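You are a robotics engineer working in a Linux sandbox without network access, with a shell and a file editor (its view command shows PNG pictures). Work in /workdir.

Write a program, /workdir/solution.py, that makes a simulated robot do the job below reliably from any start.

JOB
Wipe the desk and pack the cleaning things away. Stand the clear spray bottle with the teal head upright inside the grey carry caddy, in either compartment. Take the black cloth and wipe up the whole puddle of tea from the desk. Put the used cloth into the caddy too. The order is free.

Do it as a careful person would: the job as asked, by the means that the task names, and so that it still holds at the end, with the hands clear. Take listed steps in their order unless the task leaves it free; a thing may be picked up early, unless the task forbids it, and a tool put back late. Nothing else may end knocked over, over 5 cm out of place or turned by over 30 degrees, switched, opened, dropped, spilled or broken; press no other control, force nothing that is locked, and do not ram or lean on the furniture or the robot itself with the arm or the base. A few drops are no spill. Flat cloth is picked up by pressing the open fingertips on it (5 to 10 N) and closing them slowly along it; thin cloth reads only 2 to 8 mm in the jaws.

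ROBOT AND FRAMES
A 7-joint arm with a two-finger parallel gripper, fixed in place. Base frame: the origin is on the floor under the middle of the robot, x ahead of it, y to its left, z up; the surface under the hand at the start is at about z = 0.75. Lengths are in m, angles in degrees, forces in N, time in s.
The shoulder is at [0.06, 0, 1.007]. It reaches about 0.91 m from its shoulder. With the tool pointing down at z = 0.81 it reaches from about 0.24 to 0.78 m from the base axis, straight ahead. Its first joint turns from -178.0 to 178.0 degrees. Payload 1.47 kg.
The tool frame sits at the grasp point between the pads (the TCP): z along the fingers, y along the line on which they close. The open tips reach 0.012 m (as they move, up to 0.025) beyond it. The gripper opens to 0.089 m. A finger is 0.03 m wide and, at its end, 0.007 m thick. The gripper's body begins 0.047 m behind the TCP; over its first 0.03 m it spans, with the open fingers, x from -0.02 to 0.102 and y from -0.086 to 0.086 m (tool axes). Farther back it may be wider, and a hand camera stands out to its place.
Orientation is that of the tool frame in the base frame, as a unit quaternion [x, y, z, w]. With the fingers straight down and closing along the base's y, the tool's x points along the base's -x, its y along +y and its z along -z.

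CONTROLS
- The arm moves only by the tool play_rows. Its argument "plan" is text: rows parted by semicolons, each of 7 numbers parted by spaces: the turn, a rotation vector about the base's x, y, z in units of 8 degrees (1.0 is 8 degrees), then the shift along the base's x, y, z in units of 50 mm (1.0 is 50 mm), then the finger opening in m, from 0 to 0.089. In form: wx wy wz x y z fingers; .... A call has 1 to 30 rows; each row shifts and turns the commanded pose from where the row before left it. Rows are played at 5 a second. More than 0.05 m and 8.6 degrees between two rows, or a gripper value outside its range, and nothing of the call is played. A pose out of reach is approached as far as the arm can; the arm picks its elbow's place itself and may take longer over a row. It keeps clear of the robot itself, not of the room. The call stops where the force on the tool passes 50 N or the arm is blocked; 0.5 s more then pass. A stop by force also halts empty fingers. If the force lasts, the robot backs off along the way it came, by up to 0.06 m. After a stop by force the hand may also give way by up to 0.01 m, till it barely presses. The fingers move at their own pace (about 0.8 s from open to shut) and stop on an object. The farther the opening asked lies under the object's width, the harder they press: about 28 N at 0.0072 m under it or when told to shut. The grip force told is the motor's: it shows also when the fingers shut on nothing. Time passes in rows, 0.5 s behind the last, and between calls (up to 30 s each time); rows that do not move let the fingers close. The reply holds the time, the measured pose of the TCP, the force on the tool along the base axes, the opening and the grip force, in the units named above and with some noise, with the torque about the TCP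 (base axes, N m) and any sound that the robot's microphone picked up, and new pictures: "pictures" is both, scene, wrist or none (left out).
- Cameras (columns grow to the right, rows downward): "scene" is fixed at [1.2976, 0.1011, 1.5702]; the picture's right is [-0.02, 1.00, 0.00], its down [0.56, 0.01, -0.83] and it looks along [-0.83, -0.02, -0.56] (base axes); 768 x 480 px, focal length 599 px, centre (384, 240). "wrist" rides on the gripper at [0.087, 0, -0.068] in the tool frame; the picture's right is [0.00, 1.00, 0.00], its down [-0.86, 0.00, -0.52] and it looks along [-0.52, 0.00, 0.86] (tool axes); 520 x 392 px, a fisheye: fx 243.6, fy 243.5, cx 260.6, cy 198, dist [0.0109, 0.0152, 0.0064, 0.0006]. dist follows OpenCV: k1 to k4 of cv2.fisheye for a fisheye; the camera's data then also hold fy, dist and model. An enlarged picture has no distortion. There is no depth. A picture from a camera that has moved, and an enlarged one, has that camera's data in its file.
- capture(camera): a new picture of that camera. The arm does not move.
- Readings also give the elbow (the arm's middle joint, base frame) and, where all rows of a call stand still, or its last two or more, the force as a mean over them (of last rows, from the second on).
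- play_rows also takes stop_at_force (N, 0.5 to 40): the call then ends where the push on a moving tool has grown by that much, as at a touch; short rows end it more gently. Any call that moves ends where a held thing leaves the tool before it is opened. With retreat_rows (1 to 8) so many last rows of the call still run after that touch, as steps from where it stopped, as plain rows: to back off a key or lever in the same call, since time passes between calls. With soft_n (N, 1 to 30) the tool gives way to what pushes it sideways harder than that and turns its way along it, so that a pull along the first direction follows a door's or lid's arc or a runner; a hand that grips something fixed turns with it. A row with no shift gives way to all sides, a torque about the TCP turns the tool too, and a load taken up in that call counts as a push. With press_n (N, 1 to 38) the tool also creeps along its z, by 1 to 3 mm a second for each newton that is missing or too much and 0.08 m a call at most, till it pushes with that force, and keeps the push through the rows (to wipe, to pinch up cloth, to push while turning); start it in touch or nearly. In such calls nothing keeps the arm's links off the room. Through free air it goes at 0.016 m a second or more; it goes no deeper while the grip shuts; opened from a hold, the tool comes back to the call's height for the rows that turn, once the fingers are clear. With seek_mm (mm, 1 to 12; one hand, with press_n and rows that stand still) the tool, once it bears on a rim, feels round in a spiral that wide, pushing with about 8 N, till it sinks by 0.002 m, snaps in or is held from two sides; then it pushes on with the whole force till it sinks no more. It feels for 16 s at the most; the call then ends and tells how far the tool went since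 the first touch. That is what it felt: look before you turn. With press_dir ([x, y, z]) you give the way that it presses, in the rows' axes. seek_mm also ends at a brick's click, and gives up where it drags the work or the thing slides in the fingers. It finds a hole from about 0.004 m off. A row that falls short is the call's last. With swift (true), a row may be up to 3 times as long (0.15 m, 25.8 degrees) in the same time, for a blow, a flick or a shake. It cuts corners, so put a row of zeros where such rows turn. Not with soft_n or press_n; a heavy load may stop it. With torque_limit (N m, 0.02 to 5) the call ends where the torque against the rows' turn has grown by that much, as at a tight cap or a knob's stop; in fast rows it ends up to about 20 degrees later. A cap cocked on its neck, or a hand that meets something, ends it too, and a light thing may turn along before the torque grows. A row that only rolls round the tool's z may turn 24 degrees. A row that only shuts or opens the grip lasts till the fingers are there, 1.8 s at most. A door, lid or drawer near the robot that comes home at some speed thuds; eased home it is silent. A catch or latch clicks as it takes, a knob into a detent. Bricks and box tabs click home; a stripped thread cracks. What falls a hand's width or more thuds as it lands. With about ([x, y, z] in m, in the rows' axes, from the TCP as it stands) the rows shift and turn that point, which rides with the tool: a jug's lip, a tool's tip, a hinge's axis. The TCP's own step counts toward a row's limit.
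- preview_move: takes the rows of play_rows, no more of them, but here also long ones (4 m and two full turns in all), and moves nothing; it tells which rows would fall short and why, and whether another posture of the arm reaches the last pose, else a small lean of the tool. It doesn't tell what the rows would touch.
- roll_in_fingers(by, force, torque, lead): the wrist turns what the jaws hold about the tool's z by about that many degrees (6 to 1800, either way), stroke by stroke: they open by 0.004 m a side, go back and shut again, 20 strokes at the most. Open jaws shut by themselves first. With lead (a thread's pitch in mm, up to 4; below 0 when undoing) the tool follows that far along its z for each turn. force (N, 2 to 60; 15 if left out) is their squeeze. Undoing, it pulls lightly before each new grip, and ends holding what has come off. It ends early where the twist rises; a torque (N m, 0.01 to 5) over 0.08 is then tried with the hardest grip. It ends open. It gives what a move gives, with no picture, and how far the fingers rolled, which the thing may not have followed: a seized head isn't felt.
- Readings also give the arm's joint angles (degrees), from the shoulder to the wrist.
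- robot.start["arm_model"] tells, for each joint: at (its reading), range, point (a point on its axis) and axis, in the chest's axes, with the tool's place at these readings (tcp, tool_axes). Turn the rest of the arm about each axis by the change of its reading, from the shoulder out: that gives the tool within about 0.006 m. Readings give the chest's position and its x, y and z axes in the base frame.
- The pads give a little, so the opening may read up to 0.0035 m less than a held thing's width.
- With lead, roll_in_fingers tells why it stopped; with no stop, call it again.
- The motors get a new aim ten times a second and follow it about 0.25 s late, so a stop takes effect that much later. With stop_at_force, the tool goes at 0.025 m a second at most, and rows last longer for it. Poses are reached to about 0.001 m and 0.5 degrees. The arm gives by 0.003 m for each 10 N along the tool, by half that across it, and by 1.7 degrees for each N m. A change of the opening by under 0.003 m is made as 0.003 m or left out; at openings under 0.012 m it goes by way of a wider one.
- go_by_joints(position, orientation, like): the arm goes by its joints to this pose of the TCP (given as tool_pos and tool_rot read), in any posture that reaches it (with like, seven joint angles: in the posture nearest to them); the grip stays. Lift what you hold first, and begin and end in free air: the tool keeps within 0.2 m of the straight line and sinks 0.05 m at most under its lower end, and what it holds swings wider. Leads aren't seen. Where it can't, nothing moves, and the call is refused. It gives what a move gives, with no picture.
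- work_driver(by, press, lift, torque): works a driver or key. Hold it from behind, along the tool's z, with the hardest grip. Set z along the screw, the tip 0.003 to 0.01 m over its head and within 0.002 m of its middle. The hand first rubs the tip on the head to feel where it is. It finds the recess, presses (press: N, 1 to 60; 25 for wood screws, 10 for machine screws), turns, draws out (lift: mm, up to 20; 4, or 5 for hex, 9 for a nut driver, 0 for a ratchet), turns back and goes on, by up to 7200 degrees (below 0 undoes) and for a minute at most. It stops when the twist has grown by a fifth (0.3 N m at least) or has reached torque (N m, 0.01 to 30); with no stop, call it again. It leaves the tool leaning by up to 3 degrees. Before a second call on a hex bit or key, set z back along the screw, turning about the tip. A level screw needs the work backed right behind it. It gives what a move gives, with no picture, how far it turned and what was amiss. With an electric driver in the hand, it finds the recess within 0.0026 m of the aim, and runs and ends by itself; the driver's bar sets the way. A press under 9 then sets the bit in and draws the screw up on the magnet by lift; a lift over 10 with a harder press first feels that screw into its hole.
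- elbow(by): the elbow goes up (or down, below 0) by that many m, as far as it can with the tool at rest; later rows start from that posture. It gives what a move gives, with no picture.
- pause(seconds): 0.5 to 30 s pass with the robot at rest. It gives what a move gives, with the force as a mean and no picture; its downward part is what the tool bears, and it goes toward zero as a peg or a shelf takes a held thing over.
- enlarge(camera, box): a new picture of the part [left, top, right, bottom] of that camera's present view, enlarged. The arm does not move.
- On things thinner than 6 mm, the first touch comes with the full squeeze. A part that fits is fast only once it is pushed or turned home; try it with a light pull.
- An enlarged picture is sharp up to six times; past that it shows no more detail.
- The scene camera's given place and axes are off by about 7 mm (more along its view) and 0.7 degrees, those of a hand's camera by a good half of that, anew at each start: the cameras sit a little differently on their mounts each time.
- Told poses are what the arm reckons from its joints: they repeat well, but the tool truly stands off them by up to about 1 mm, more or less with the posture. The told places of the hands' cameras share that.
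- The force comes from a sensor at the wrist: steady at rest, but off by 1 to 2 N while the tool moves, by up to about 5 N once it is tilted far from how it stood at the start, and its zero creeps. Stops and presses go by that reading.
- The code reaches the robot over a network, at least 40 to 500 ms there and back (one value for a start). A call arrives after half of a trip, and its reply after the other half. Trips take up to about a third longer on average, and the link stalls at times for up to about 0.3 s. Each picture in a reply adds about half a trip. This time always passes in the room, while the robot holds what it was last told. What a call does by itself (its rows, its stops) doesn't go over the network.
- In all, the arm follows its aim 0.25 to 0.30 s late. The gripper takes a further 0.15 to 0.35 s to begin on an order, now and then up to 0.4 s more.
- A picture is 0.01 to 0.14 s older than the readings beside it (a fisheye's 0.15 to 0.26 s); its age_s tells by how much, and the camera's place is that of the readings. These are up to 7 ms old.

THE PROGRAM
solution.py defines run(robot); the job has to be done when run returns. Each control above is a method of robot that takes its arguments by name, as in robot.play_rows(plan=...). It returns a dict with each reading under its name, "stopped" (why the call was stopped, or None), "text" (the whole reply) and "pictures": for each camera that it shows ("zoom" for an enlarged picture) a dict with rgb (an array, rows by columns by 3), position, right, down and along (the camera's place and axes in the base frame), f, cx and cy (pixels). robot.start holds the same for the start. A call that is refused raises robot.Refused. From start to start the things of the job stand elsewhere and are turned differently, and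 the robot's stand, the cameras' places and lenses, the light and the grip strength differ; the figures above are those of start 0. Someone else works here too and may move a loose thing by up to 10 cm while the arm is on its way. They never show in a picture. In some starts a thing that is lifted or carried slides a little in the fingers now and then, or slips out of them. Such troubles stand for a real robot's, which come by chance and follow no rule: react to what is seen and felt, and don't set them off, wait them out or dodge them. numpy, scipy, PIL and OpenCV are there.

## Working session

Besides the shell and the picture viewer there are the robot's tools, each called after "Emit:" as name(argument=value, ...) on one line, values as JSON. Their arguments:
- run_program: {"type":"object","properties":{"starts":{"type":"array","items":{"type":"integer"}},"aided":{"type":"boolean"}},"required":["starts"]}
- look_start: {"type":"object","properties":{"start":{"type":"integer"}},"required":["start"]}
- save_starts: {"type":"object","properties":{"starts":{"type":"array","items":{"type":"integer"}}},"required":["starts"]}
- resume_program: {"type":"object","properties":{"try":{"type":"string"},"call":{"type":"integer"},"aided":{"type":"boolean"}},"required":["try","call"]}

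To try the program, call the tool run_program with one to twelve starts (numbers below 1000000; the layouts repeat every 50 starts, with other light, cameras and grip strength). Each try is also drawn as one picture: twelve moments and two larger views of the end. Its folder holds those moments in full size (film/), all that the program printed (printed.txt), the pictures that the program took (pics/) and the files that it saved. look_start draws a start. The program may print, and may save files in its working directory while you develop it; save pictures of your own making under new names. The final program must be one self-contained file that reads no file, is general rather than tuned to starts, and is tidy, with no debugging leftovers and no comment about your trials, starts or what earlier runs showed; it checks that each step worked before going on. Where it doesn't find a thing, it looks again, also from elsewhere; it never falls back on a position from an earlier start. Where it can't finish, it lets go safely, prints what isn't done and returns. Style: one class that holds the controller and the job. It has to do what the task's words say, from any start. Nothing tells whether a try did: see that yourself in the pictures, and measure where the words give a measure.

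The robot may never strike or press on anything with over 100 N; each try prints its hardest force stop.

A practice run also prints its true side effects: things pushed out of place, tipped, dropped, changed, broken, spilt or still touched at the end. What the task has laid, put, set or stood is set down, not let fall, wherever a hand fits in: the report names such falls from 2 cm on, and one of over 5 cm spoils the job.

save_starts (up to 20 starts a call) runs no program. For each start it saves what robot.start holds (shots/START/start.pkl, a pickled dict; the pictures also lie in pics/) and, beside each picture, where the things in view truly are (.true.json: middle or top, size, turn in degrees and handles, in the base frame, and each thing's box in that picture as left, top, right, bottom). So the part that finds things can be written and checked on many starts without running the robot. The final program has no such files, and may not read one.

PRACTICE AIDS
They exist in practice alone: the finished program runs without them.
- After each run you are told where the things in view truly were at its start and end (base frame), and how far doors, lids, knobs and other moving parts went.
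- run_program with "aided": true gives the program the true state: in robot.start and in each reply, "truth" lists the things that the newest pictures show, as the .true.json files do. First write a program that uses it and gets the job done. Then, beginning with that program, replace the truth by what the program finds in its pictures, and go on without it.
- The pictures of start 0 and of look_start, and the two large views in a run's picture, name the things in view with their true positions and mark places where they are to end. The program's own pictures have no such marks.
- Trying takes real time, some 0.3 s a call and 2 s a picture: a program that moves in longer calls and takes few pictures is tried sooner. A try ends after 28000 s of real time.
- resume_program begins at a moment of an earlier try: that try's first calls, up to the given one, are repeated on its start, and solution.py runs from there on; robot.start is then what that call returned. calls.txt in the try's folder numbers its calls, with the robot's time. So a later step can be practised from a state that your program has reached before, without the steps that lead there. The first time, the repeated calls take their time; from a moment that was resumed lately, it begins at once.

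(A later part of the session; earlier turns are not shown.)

View /workdir/v/a.png

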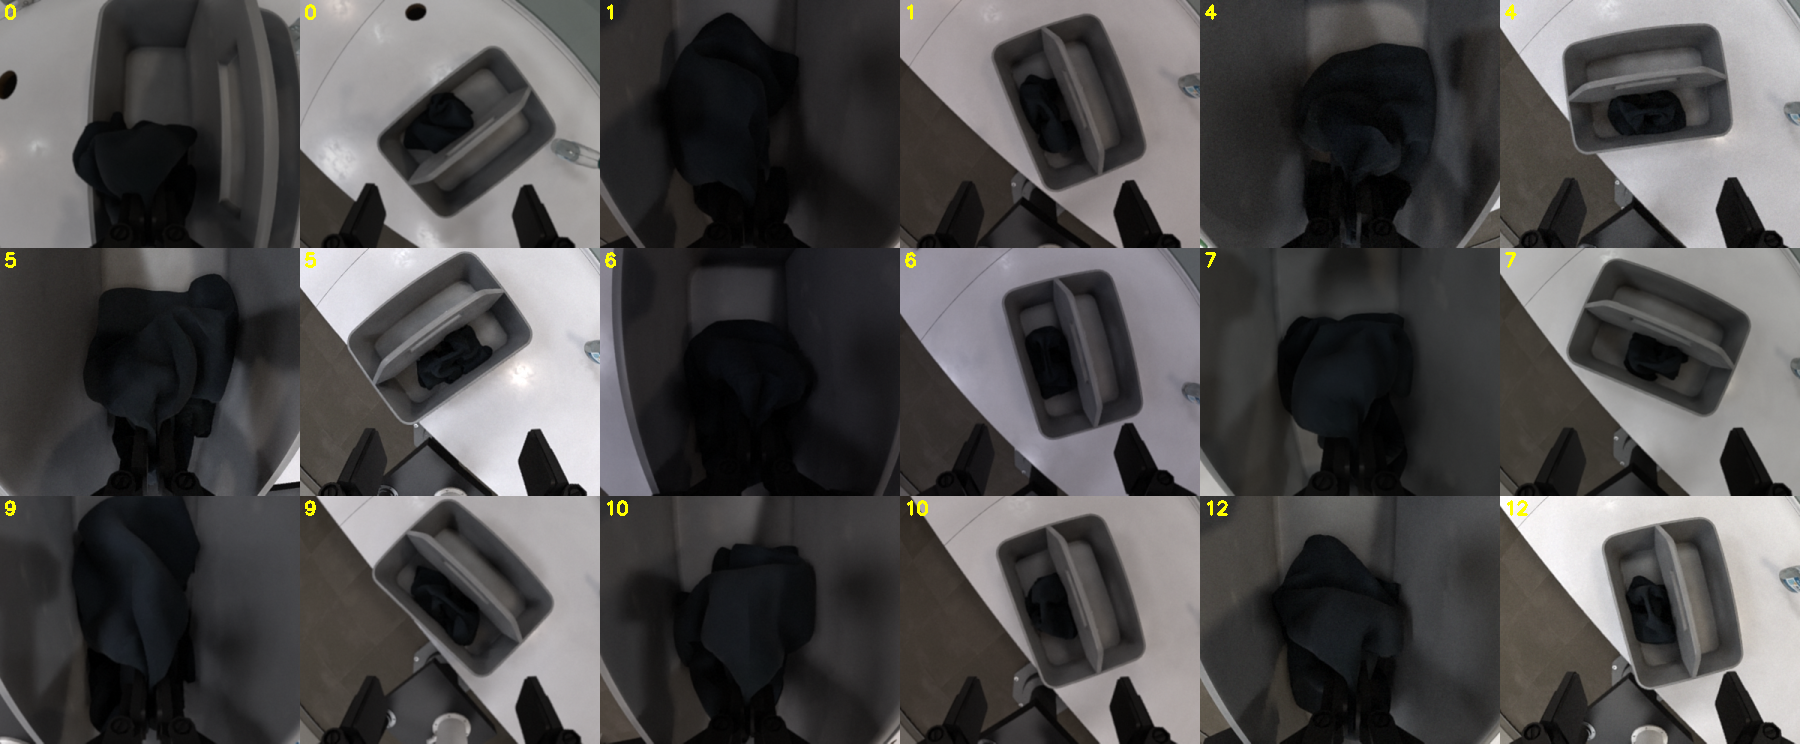

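```bash
cd /workdir && ls && cat build.sh && wc -l src/*.py && cat src/a_head.py src/b_move.py
```

```text
__pycache__
build.sh
dev
final.py
mont.py
pics
runs
shots
solution.py
src
start0
v
#!/bin/bash
cd /workdir; cat src/a_head.py src/b_move.py src/c_see.py src/d_job.py > final.py
if [ "$1" = final ]; then cp final.py solution.py; else cat final.py dev/wrap.py $1 > solution.py; fi
python3 -m py_compile solution.py
   88 src/a_head.py
  180 src/b_move.py
  271 src/c_see.py
  264 src/d_job.py
  803 total
"""Wipe up the tea with the cloth, then pack the cloth and the spray bottle into the caddy.

A pose is (x, y, z, heading, pitch, roll) in metres and degrees. At zero pitch and roll the
fingers point down with the hand camera on the side of the heading; pitch swings the fingers
toward the heading and roll swings them to its left.
"""
import itertools
import math

import cv2
import numpy as np
from scipy import ndimage, optimize, spatial
from scipy.spatial.transform import Rotation

UP = np.array([0.0, 0.0, 1.0])
DESK_Z = 0.75
WORK_AREA = ((0.10, 1.02), (-0.80, 0.90))

SHOULDER = np.array([0.06, 0.0, 1.007])
ARM_SPAN = 0.648
WRIST_BACK, WRIST_ASIDE = 0.247, 0.076
OPEN, SHUT = 0.089, 0.0
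SURVEY_POSES = np.array([(0.42, 0.0, 1.25, 0.0, 32.0, 0.0), (0.36, 0.28, 1.25, 45.0, 30.0, 0.0),
                         (0.36, -0.28, 1.25, -45.0, 30.0, 0.0), (0.58, 0.0, 1.25, 0.0, 45.0, 0.0)])

CADDY_HALF = np.array([0.18, 0.13])
CADDY_CORNER = 0.035
RIM_Z, HANDLE_Z = DESK_Z + 0.11, DESK_Z + 0.21
HANDLE_HALF = 0.115

# The teal parts of the bottle, about its foot: x toward the nozzle, z along the bottle.
HEAD_PROFILES = (
    ((-0.042, 0.230), (-0.038, 0.249), (-0.010, 0.256), (0.052, 0.254), (0.052, 0.236), (0.020, 0.229)),
    ((-0.035, 0.229), (-0.020, 0.215), (0.014, 0.215), (0.021, 0.229)),
)
HEAD_WIDTH = 0.025
NECK_RINGS = ((0.0115, 0.203, 0.215), (0.017, 0.182, 0.203))
HEAD_MIDDLE = np.array([0.002, 0.0, 0.232])
HEAD_GRIP_Z = 0.238

# Loads as balls (drop below the grasp point, radius).
BOTTLE_LOAD = ((0.07, 0.045), (0.13, 0.05), (0.195, 0.055))
CLOTH_LOAD = ((0.06, 0.04), (0.13, 0.07))
CLOTH_HANG = 0.22


def along(heading):
    """Level unit vector of a heading."""
    return np.array([math.cos(math.radians(heading)), math.sin(math.radians(heading)), 0.0])


def heading_of(vector):
    return math.degrees(math.atan2(vector[1], vector[0]))


def wrap(angle):
    return (angle + 180.0) % 360.0 - 180.0


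def turn(axis, angle):
    return Rotation.from_rotvec(np.asarray(axis, float) * angle, degrees=True).as_matrix()


def axes_of(pose):
    """The tool's axes at a pose, as the columns of a matrix."""
    swing = Rotation.from_rotvec([pose[5], -pose[4], 0.0], degrees=True).as_matrix()
    return turn(UP, pose[3]) @ swing @ np.diag([1.0, -1.0, -1.0])


def pose_at(point, heading, pitch=0.0, roll=0.0):
    return np.array([point[0], point[1], point[2], heading, pitch, roll], float)


def shifted(pose, shift):
    return pose + np.r_[shift, 0.0, 0.0, 0.0]


def at_height(pose, z):
    return np.r_[pose[:2], z, pose[3:]]


def box(xs, ys, zs):
    return np.array(list(itertools.product(xs, ys, zs)), float)


class DeskJob:
    """Controller and job in one. A step that goes wrong raises RuntimeError."""

    def __init__(self, robot):
        self.robot = robot
        self.now = robot.start
        self.heading = -math.copysign(180.0, self.now["joint angles"][6])
        self.grip = OPEN
        self.load = ()
        self.rim = self.rim_outline()
        self.head = self.head_parts()
        self.caddy = None
        self.bottle = None
        self.tea = None
        self.cloth_side = None

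    # ------------------------------------------------------------------ moving

    @property
    def pose(self):
        """The measured pose; the heading runs on past 180 degrees, as the last joint does."""
        level = Rotation.from_quat(self.now["tool_rot"]) * Rotation.from_rotvec([math.pi, 0.0, 0.0])
        quaternion = level.as_quat()
        heading = self.heading + wrap(2 * heading_of(quaternion[[3, 2]]) - self.heading)
        roll, pitch, _ = (Rotation.from_matrix(turn(UP, -heading)) * level).as_rotvec(degrees=True)
        return pose_at(self.now["tool_pos"], heading, -pitch, roll)

    def play(self, rows, **options):
        """Plays rows (turn in degrees, shift in m, opening) and tells why they stopped, if they did."""
        for first in range(0, len(rows), 30):
            batch = rows[first:first + 30]
            plan = ";".join(" ".join(f"{value:.5f}" for value in (*spin / 8.0, *shift / 0.05, opening))
                            for spin, shift, opening in batch)
            self.now = self.robot.play_rows(plan=plan, **options)
            self.heading += sum(spin[2] for spin, _, _ in batch) / 2
            self.heading = self.pose[3]
            if self.now["stopped"]:
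                return self.now["stopped"]
        return None

    @staticmethod
    def between(start, goal, step, degrees):
        count = max(np.linalg.norm(goal[:3] - start[:3]) / step, np.linalg.norm(goal[3:] - start[3:]) / degrees)
        return np.linspace(start, goal, max(math.ceil(count), 1) + 1)

    def rows_through(self, goals, step):
        rows, start = [], self.pose
        for goal in goals:
            poses = self.between(start, goal, step, min(8.0, 250.0 * step))
            for one, other in zip(poses, poses[1:]):
                spin = Rotation.from_matrix(axes_of(other) @ axes_of(one).T).as_rotvec(degrees=True)
                rows.append((spin, other[:3] - one[:3], self.grip))
            start = goal
        return rows

    def rest(self, count):
        return [(np.zeros(3), np.zeros(3), self.grip)] * count

    def move(self, *goals, step=0.035):
        """Goes in straight lines through the goals and checks that the last was reached."""
        for _ in range(2):
            stopped = self.play(self.rows_through(goals, step) + self.rest(1))
            if stopped:
                raise RuntimeError(f"a move ended early: {stopped}")
            error = self.pose - goals[-1]
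            if np.linalg.norm(error[:3]) < 0.004 and np.linalg.norm(error[3:]) < 2.0:
                return
            goals = goals[-1:]
        raise RuntimeError("the arm fell short of a pose")

    def feel(self, goal, force):
        """Goes slowly toward the goal and tells whether it touched something on the way."""
        return bool(self.play(self.rows_through([goal], 0.02), stop_at_force=force))

    def set_grip(self, opening, rows=1, **options):
        openings = np.linspace(self.now["opening"], opening, rows + 1)[1:].clip(SHUT, OPEN)
        self.grip = opening
        return self.play([(np.zeros(3), np.zeros(3), value) for value in openings] + self.rest(3), **options)

    # ------------------------------------------------------------------ planning

    @staticmethod
    def wrist_at(pose):
        """Where the forearm ends when the wrist's offset is turned toward the shoulder."""
        fingers = axes_of(pose)[:, 2]
        inward = SHOULDER - pose[:3]
        inward -= (inward @ fingers) * fingers
        return pose[:3] - WRIST_BACK * fingers + WRIST_ASIDE * inward / (np.linalg.norm(inward) + 1e-9)

    def slack(self, pose):
        """How far the pose lies inside what the arm reaches with ease."""
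        span = np.linalg.norm(self.wrist_at(pose) - SHOULDER)
        winding = abs(pose[3] - heading_of(pose[:3] - SHOULDER))
        return min(ARM_SPAN - span, span - 0.19, (125.0 - winding) * 0.002)

    @staticmethod
    def facing(point, heading):
        """The same heading, wound to lie nearest to the direction from the shoulder to the point."""
        outward = heading_of(point - SHOULDER)
        return outward + wrap(heading - outward)

    def in_caddy(self, x, y, z):
        return np.r_[self.caddy[:2], z] + x * along(self.caddy[2]) + y * along(self.caddy[2] + 90)

    def about_caddy(self, points):
        return (np.atleast_2d(points) - np.r_[self.caddy[:2], 0.0]) @ turn(UP, self.caddy[2])

    def caddy_distance(self, points):
        """Distance of points from the caddy's walls and from its divider with the handle."""
        x, y, z = np.abs(self.about_caddy(points)).T
        beyond = np.column_stack([x, y]) - CADDY_HALF + CADDY_CORNER
        outside = np.linalg.norm(np.maximum(beyond, 0.0), axis=1) + np.minimum(beyond.max(axis=1), 0.0) - CADDY_CORNER
        wall = 0.003 + np.clip(RIM_Z - z, 0.0, None) * 0.15
        walls = np.hypot(np.maximum(np.abs(outside + wall) - 0.003, 0.0), np.maximum(z - RIM_Z, 0.0))
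        slope = (HANDLE_Z - RIM_Z) / (CADDY_HALF[0] - HANDLE_HALF)
        over = np.max([z - HANDLE_Z, x - CADDY_HALF[0],
                       (z - HANDLE_Z + slope * (x - HANDLE_HALF)) / math.hypot(1.0, slope)], axis=0)
        return np.minimum(walls, np.hypot(np.maximum(y - 0.006, 0.0), np.maximum(over, 0.0)))

    def room(self, pose, opening=None, load=(), mind_bottle=True):
        """The least gap between the hand, the arm or the load and the caddy or the standing bottle."""
        half = (self.now["opening"] if opening is None else opening) / 2
        balls = [(0.087, 0.0, -0.075, 0.028), (0.0, 0.0, -0.17, 0.045), (0.0, 0.0, -0.24, 0.05)]
        for side in (-1, 1):
            balls += [(0.0, side * half, 0.008, 0.017), (0.0, side * (half + 0.005), -0.025, 0.02),
                      (0.0, side * (half + 0.018), -0.06, 0.025), (0.0, side * 0.015, -0.085, 0.038),
                      (0.0, side * 0.012, -0.125, 0.04)]
        balls = np.array(balls)
        centres = np.vstack([pose[:3] + balls[:, :3] @ axes_of(pose).T, np.linspace(self.wrist_at(pose), SHOULDER, 9),
                             *(pose[:3] - drop * UP for drop, _ in load)])
        radii = np.r_[balls[:, 3], np.full(9, 0.055), [radius for _, radius in load]]
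        gaps = np.full(len(radii), 1.0)
        if self.caddy is not None:
            gaps = self.caddy_distance(centres)
        if self.bottle is not None and mind_bottle:
            offset = centres - self.bottle["foot"]
            gaps = np.minimum(gaps, np.hypot(np.maximum(np.hypot(offset[:, 0], offset[:, 1]) - 0.066, 0.0),
                                             np.maximum(offset[:, 2] - 0.256, 0.0)))
        return float((gaps - radii).min())

    def leg_cost(self, start, goal):
        """Length of a straight move, with penalties for passing close to things or to the end of reach."""
        poses = self.between(start, goal, 0.03, 15.0)[1:]
        slack = min(self.slack(pose) for pose in poses)
        room = min(self.room(pose, load=self.load) for pose in poses)
        return (np.linalg.norm(goal[:3] - start[:3]) + 0.001 * abs(goal[3] - start[3])
                + 300.0 * max(0.004 - slack, 0.0) + 100.0 * max(0.01 - room, 0.0) + 10.0 * max(0.06 - room, 0.0))

    def perches(self, pose, z):
        """Poses at height z from which a pose may be entered, or to which it may be left."""
        outward = heading_of(pose[:3] - SHOULDER)
        for back, share in ((0.0, 0.0), (0.0, 0.7), (0.08, 0.0), (0.08, 0.7), (0.18, 0.5)):
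            perch = shifted(at_height(pose, max(z, pose[2])), -back * along(outward))
            perch[3] += share * (outward - pose[3])
            if self.slack(perch) > 0.004:
                yield perch

    def travel(self, goal):
        """Takes the hand and its load to the goal, over the caddy and the bottle where need be."""
        start = self.pose
        routes = [(self.leg_cost(start, goal), [goal])]
        for z in (1.15, 1.24) if self.load else (1.10,):
            exits = [(self.leg_cost(start, perch), perch) for perch in self.perches(start, z)]
            entries = [(self.leg_cost(perch, goal), perch) for perch in self.perches(goal, z)]
            routes += [(cost + self.leg_cost(perch, goal), [perch, goal]) for cost, perch in exits]
            routes += [(out + self.leg_cost(one, other) + into, [one, other, goal])
                       for (out, one), (into, other) in itertools.product(exits, entries)]
        for pose in min(routes, key=lambda route: route[0])[1]:
            if np.abs((pose - self.pose) / [0.002, 0.002, 0.002, 1.0, 1.0, 1.0]).max() > 1.0:
                self.move(pose, step=0.03 if self.load else 0.04)

    def viewpoint(self, target, height, back=0.0):
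        """A pose from which the hand camera, at this height, sees the target clear of the fingers."""
        outward = heading_of(target - SHOULDER)
        for retreat in np.arange(back, back + 0.5, 0.02):
            camera = np.r_[target[:2], height] - retreat * along(outward)
            pitch = 20.0 + math.degrees(math.atan2(retreat, height - target[2]))
            pose = pose_at(camera, outward, min(pitch, 65.0))
            pose[:3] -= axes_of(pose) @ [0.087, 0.0, -0.068]
            if self.slack(pose) > 0.02:
                return pose
        return SURVEY_POSES[0]
```

```bash
cd /workdir && cat src/c_see.py
```

```text
    # ------------------------------------------------------------------ pictures

    @staticmethod
    def project(view, points):
        offset = np.atleast_2d(points) - view["position"]
        x, y, z = offset @ view["right"], offset @ view["down"], offset @ view["along"]
        if view.get("model") == "fisheye":
            radius = np.hypot(x, y) + 1e-12
            angle = np.minimum(np.arctan2(radius, z), 1.6)
            scale = angle * np.polyval([*view["dist"][::-1], 1.0], angle ** 2) / radius
        else:
            scale = 1.0 / np.maximum(z, 1e-4)
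        return np.column_stack([view["cx"] + view["f"] * x * scale,
                                view["cy"] + view.get("fy", view["f"]) * y * scale])

    @staticmethod
    def on_plane(view, pixels, z):
        """Where the rays of these pixels meet the level plane at height z."""
        pixels = np.atleast_2d(np.asarray(pixels, float))
        x = (pixels[:, 0] - view["cx"]) / view["f"]
        y = (pixels[:, 1] - view["cy"]) / view.get("fy", view["f"])
        depth = np.ones_like(x)
        if view.get("model") == "fisheye":
            radius = np.hypot(x, y) + 1e-12
            angle = radius
            for _ in range(8):
                angle = radius / np.polyval([*view["dist"][::-1], 1.0], angle ** 2)
            x, y, depth = x * np.sin(angle) / radius, y * np.sin(angle) / radius, np.cos(angle)
        rays = np.outer(x, view["right"]) + np.outer(y, view["down"]) + np.outer(depth, view["along"])
        return view["position"] + rays * ((z - view["position"][2]) / np.minimum(rays[:, 2], -1e-3))[:, None]

    @staticmethod
    def sample(image, pixels):
        return ndimage.map_coordinates(image, pixels[:, ::-1].T, output=np.float32, order=1, cval=0.0)

    def paint(self, view, mask, points, origin=(0, 0), zoom=1.0):
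        """Fills the outline of a convex body into a mask."""
        pixels = (self.project(view, points) - origin + 0.5) * zoom - 0.5
        hull = cv2.convexHull(np.round(np.clip(pixels, -4000, 4000) * 16).astype(np.int32))
        cv2.fillConvexPoly(mask, hull, 1, shift=4)

    def develop(self, picture):
        """A picture with colours relative to the desk's, and a mask of what the hand leaves free."""
        view = dict(picture)
        rgb = cv2.GaussianBlur(view["rgb"].astype(np.float32), (0, 0), 0.7)
        blocked = np.zeros(rgb.shape[:2], np.uint8)
        if np.linalg.norm(view["position"] - self.pose[:3]) < 0.2:
            inner = self.now["opening"] / 2 - 0.003
            tip = 0.029 - 0.012 * (self.now["opening"] / OPEN) ** 2
            parts = [box((-0.04, 0.026), np.linspace(-0.07, 0.07, 7), (-0.10, -0.048))]
            for side in (-1, 1):
                parts.append(box((-0.018, 0.018), (side * inner, side * (inner + 0.015)), (-0.03, tip)))
                parts.append(box((-0.019, 0.019), (side * inner, side * (inner + 0.024)), (-0.05, tip - 0.035)))
                parts.append(box((-0.018, 0.018), (side * inner, side * (inner + 0.05)), (-0.08, tip - 0.066)))
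            for part in parts:
                self.paint(view, blocked, self.pose[:3] + part @ axes_of(self.pose).T)
        if view.get("model") == "fisheye":
            rows, columns = np.indices(blocked.shape)
            blocked[np.hypot(columns - view["cx"], rows - view["cy"]) > 1.12 * view["f"]] = 1
        free = blocked == 0
        rows, columns = np.nonzero(free[::4, ::4])
        colours = rgb[rows * 4, columns * 4]
        spots = self.on_plane(view, np.column_stack([columns, rows]) * 4, DESK_Z)
        on_desk = (np.abs(spots[:, 0] - 0.56) < 0.34) & (np.abs(spots[:, 1]) < 0.9)
        if on_desk.sum() > 200:
            colours = colours[on_desk]
        grey = colours.mean(axis=1)
        white = np.median(colours[grey >= 0.7 * np.percentile(grey, 97)], axis=0)
        view.update(colour=rgb / white, free=free.astype(np.float32))
        view["shade"] = np.log(view["colour"].mean(axis=2) + 0.05)
        return view

    def from_above(self, view, z, cell, area=WORK_AREA):
        """The picture laid onto the plane at height z: colours, seen cells, and each cell's place."""
        places = np.stack(np.meshgrid(np.arange(*area[0], cell), np.arange(*area[1], cell), [z],
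                                      indexing="ij"), axis=-1)[:, :, 0]
        pixels = self.project(view, places.reshape(-1, 3)).astype(np.float32).reshape(*places.shape[:2], 2)
        colour = cv2.remap(view["colour"], pixels, None, cv2.INTER_LINEAR, borderMode=cv2.BORDER_REPLICATE)
        seen = cv2.remap(view["free"], pixels, None, cv2.INTER_LINEAR) > 0.99
        return colour, seen, places

    @staticmethod
    def blobs(mask, least=1):
        """The connected parts of a mask, largest first."""
        count, labels, stats, _ = cv2.connectedComponentsWithStats(mask.astype(np.uint8))
        order = sorted(range(1, count), key=lambda label: -stats[label, cv2.CC_STAT_AREA])
        return [labels == label for label in order[:12] if stats[label, cv2.CC_STAT_AREA] >= least]

    # ------------------------------------------------------------------ finding things

    def see_tea(self, view):
        """The points of the puddle: a yellow patch with bare desk around it."""
        colour, seen, places = self.from_above(view, DESK_Z, 0.003)
        for blob in self.blobs(self.tea_coloured(colour) & seen, least=25):
            ring = ndimage.binary_dilation(blob, iterations=7) & ~ndimage.binary_dilation(blob, iterations=3)
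            bare = (colour[ring].min(axis=1) > 0.55) & seen[ring]
            red, green, _ = np.median(colour[blob], axis=0)
            middle = places[blob].mean(axis=0)
            if bare.mean() > 0.7 and green > 0.82 * red and np.linalg.norm(middle - SHOULDER) < 0.82:
                return places[blob]
        return None

    @staticmethod
    def tea_coloured(colour, least=0.14):
        red, green, blue = np.moveaxis(colour, -1, 0)
        return (red - blue > least * red) & (green - blue > 0.5 * least * red) & (green > 0.42)

    @staticmethod
    def cloth_coloured(colour):
        """Black with the cloth's bluish cast; the floor, the cable holes and the keys lack the cast."""
        dark = (colour.max(axis=2) < 0.30).astype(np.float32)
        red, green, blue = np.moveaxis(cv2.GaussianBlur(colour * dark[..., None], (0, 0), 1.5), -1, 0)
        return (dark > 0) & (blue > 1.12 * red) & (blue > 1.02 * green)

    def see_cloth(self, view, z=DESK_Z):
        """The cloth's points on the plane at z, a point well inside it, and the heading of its length."""
        cell = 0.003
        colour, seen, places = self.from_above(view, z, cell)
        mask = ndimage.binary_opening(ndimage.binary_closing(self.cloth_coloured(colour) & seen), iterations=3)
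        found = self.blobs(mask, least=0.004 / cell ** 2)
        if not found:
            return None
        blob = ndimage.binary_fill_holes(found[0])
        points = places[blob]
        depth = ndimage.distance_transform_edt(blob)[blob]
        core = points[depth > 0.6 * depth.max()]
        middle = core[np.argmin(np.linalg.norm(core - points.mean(axis=0), axis=1))]
        length = np.linalg.eigh(np.cov(points[:, :2].T))[1][:, 1]
        edge = ndimage.binary_dilation(blob, iterations=3) & ~blob
        return {"points": points, "middle": middle, "heading": heading_of(length),
                "hidden": 1.0 - seen[edge].mean()}

    @staticmethod
    def rim_outline():
        """Points round the outer edge of the caddy's rim, about its middle, and their outward normals."""
        points, normals = [], []
        half = CADDY_HALF - CADDY_CORNER
        for quarter, corner in enumerate(half * [(1, 1), (-1, 1), (-1, -1), (1, -1)]):
            for angle in (22.5, 45.0, 67.5):
                normals.append(along(90 * quarter + angle))
                points.append(np.r_[corner, 0.0] + CADDY_CORNER * normals[-1])
            for run_on in np.arange(0.0, 2 * half[quarter % 2] + 1e-6, 0.01):
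                normals.append(along(90 * quarter + 90))
                points.append(np.r_[corner, 0.0] + CADDY_CORNER * normals[-1] + run_on * along(90 * quarter + 180))
        return np.array(points), np.array(normals)

    def rim_match(self, view, caddy):
        """For each rim point, how well a light band shows there and whether it is in view."""
        spin = turn(UP, caddy[2])
        points, normals = self.rim[0] @ spin.T + [caddy[0], caddy[1], RIM_Z], self.rim[1] @ spin.T
        pixels = self.project(view, np.vstack([points + offset * normals for offset in (-0.010, -0.003, 0.004)]))
        inside, band, outside = self.sample(view["shade"], pixels).reshape(3, -1)
        seen = self.sample(view["free"], pixels).reshape(3, -1).min(axis=0) > 0.99
        seen &= (band > math.log(0.20)) | (outside > math.log(0.20))
        grey = (inside < math.log(0.75)) & (band > math.log(0.22))
        match = np.tanh((band - inside) / 0.15) + np.tanh(np.abs(outside - band) / 0.25)
        return 0.5 * match * grey * seen, seen

    def caddy_guesses(self, view):
        """Places (x, y, heading) at which straight edges line up with the caddy's four sides."""
        cell, size = 0.004, 121
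        colour, seen, places = self.from_above(view, RIM_Z, cell)
        shade = cv2.GaussianBlur(np.log(colour.mean(axis=2) + 0.05), (0, 0), 0.8)
        slope = np.dstack(np.gradient(shade)) * ndimage.binary_erosion(seen, iterations=2)[..., None]
        bare = (seen & (shade > math.log(0.8))).astype(np.float32)
        ranked = []
        for heading in range(0, 180, 3):
            sides = along(heading)[:2], along(heading + 90)[:2]
            score = 0.0
            for k in (0, 1):
                edge = np.clip((np.abs(slope @ sides[k]) - np.abs(slope @ sides[1 - k])) / 0.05, 0.0, 1.0)
                kernel = np.zeros((size, size), np.float32)
                for sign, run_on in itertools.product((-1, 1), np.arange(-0.85, 0.85, 0.02)):
                    spot = sign * (CADDY_HALF[k] - 0.003) * sides[k] + run_on * CADDY_HALF[1 - k] * sides[1 - k]
                    kernel[tuple(np.round(spot / cell).astype(int) + size // 2)] += 1.0
                image = edge.astype(np.float32) - cv2.erode(bare, np.ones((5, 5)))
                score = score + cv2.filter2D(image, -1, kernel / kernel.sum(), borderType=cv2.BORDER_CONSTANT)
            best = np.unravel_index(np.argmax(score), score.shape)
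            ranked.append((score[best], np.r_[places[best][:2], heading]))
        guesses = []
        for _, guess in sorted(ranked, key=lambda entry: -entry[0]):
            if all(self.caddy_shift(guess, other) > 0.03 for other in guesses):
                guesses.append(guess)
        return guesses[:4]

    @staticmethod
    def caddy_shift(one, other):
        """About how far the caddy's ends travel between two of its places."""
        angle = abs(wrap(2 * (one[2] - other[2]))) / 2
        return float(np.hypot(*(one[:2] - other[:2])) + math.radians(angle) * CADDY_HALF[0])

    def see_caddy(self, view, guesses=None):
        """The caddy's place (x, y, heading), if enough of its rim shows."""
        fits = []
        for guess in self.caddy_guesses(view) if guesses is None else guesses:
            fits.append(self.climb(lambda place: self.rim_match(view, place)[0].sum(), guess, (0.005, 0.005, 2.0)))
        caddy, _ = max(fits, key=lambda fit: fit[1])
        match, seen = self.rim_match(view, caddy)
        ends = np.abs(self.rim[1][:, 0]) > 0.7
        if match[ends].sum() < 8 or match[~ends].sum() < 12 or match[seen].mean() < 0.45:
            return None
        return caddy

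    @staticmethod
    def climb(score, start, steps):
        """A local maximum of score near start, and its value."""
        start, steps = np.asarray(start, float), np.asarray(steps, float)
        for scale in (1.0, 0.5):
            simplex = np.vstack([np.zeros(len(start)), np.eye(len(start))]) * scale
            result = optimize.minimize(lambda x: -score(start + x * steps), simplex[0], method="Nelder-Mead",
                                       options={"initial_simplex": simplex, "xatol": 0.05, "fatol": np.inf})
            start = start + result.x * steps
        return start, -result.fun

    @staticmethod
    def head_parts():
        parts = [np.array([(x, y, z) for x, z in profile for y in (-HEAD_WIDTH / 2, HEAD_WIDTH / 2)])
                 for profile in HEAD_PROFILES]
        for radius, *heights in NECK_RINGS:
            parts.append(np.array([radius * along(angle) + z * UP for angle in range(0, 360, 30) for z in heights]))
        return parts

    def teal_patch(self, view):
        """The spray head's pixels as an enlarged cut-out; glare on the head counts neither way."""
        red, green, blue = np.moveaxis(view["colour"], -1, 0)
        tint = (green - red) / (green + 0.03)
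        teal = ndimage.binary_opening((tint > 0.27) & (blue < 1.15 * green) & (blue > 0.72 * green) & (green > 0.07))
        for group in self.blobs(cv2.dilate(teal.astype(np.uint8), np.ones((25, 25)))):
            parts = self.blobs(group & teal, least=15)
            blob = np.any([part for part in parts if part.sum() > 0.08 * parts[0].sum()], axis=0)
            if blob.sum() < 60 or np.percentile(tint[blob], 75) < 0.4:
                continue
            rows, columns = np.nonzero(blob)
            if np.linalg.norm(self.on_plane(view, [columns.mean(), rows.mean()], DESK_Z + 0.12)[0, :2]) > 1.3:
                continue
            hull = np.zeros(blob.shape, np.uint8)
            cv2.fillConvexPoly(hull, cv2.convexHull(np.column_stack([columns, rows]).astype(np.int32)), 1)
            glare = (hull > 0) & ndimage.binary_fill_holes(blob | (green - red > 0.03))
            size = max(np.ptp(rows), np.ptp(columns))
            top, left = max(rows.min() - size // 3, 0), max(columns.min() - size // 3, 0)
            window = np.s_[top:rows.max() + size // 3, left:columns.max() + size // 3]
            zoom = 110.0 / size
            mask, counted = (cv2.resize(image[window].astype(np.float32), None, fx=zoom, fy=zoom)
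                             for image in (blob, blob | ((view["free"] > 0) & ~glare)))
            return {"view": view, "mask": mask, "counted": counted, "origin": (left, top), "zoom": zoom,
                    "middle": (columns.mean(), rows.mean())}
        return None

    def head_match(self, patch, foot, axes):
        """Overlap, from 0 to 1, of the teal pixels with the head of a bottle at this place."""
        drawn = np.zeros(patch["mask"].shape, np.uint8)
        for part in self.head:
            self.paint(patch["view"], drawn, foot + part @ axes.T, patch["origin"], patch["zoom"])
        common = (drawn * patch["mask"]).sum()
        return common / ((drawn * patch["counted"]).sum() + patch["mask"].sum() - common)

    def see_standing_bottle(self, views, floor=DESK_Z):
        """The foot and the nozzle's heading of an upright bottle, with how well they fit the pictures."""
        patches = [patch for patch in map(self.teal_patch, views) if patch]
        if not patches:
            return None

        def score(place):
            foot, axes = np.r_[place[:2], floor], turn(UP, place[2])
            return np.mean([self.head_match(patch, foot, axes) for patch in patches])

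        middle = self.on_plane(patches[0]["view"], patches[0]["middle"], floor + HEAD_MIDDLE[2])[0]
        fits = [self.climb(score, np.r_[middle[:2], heading], (0.006, 0.006, 15.0)) for heading in range(0, 360, 45)]
        place, fit = max(fits, key=lambda entry: entry[1])
        return {"foot": np.r_[place[:2], floor], "heading": wrap(place[2]), "fit": fit}
```

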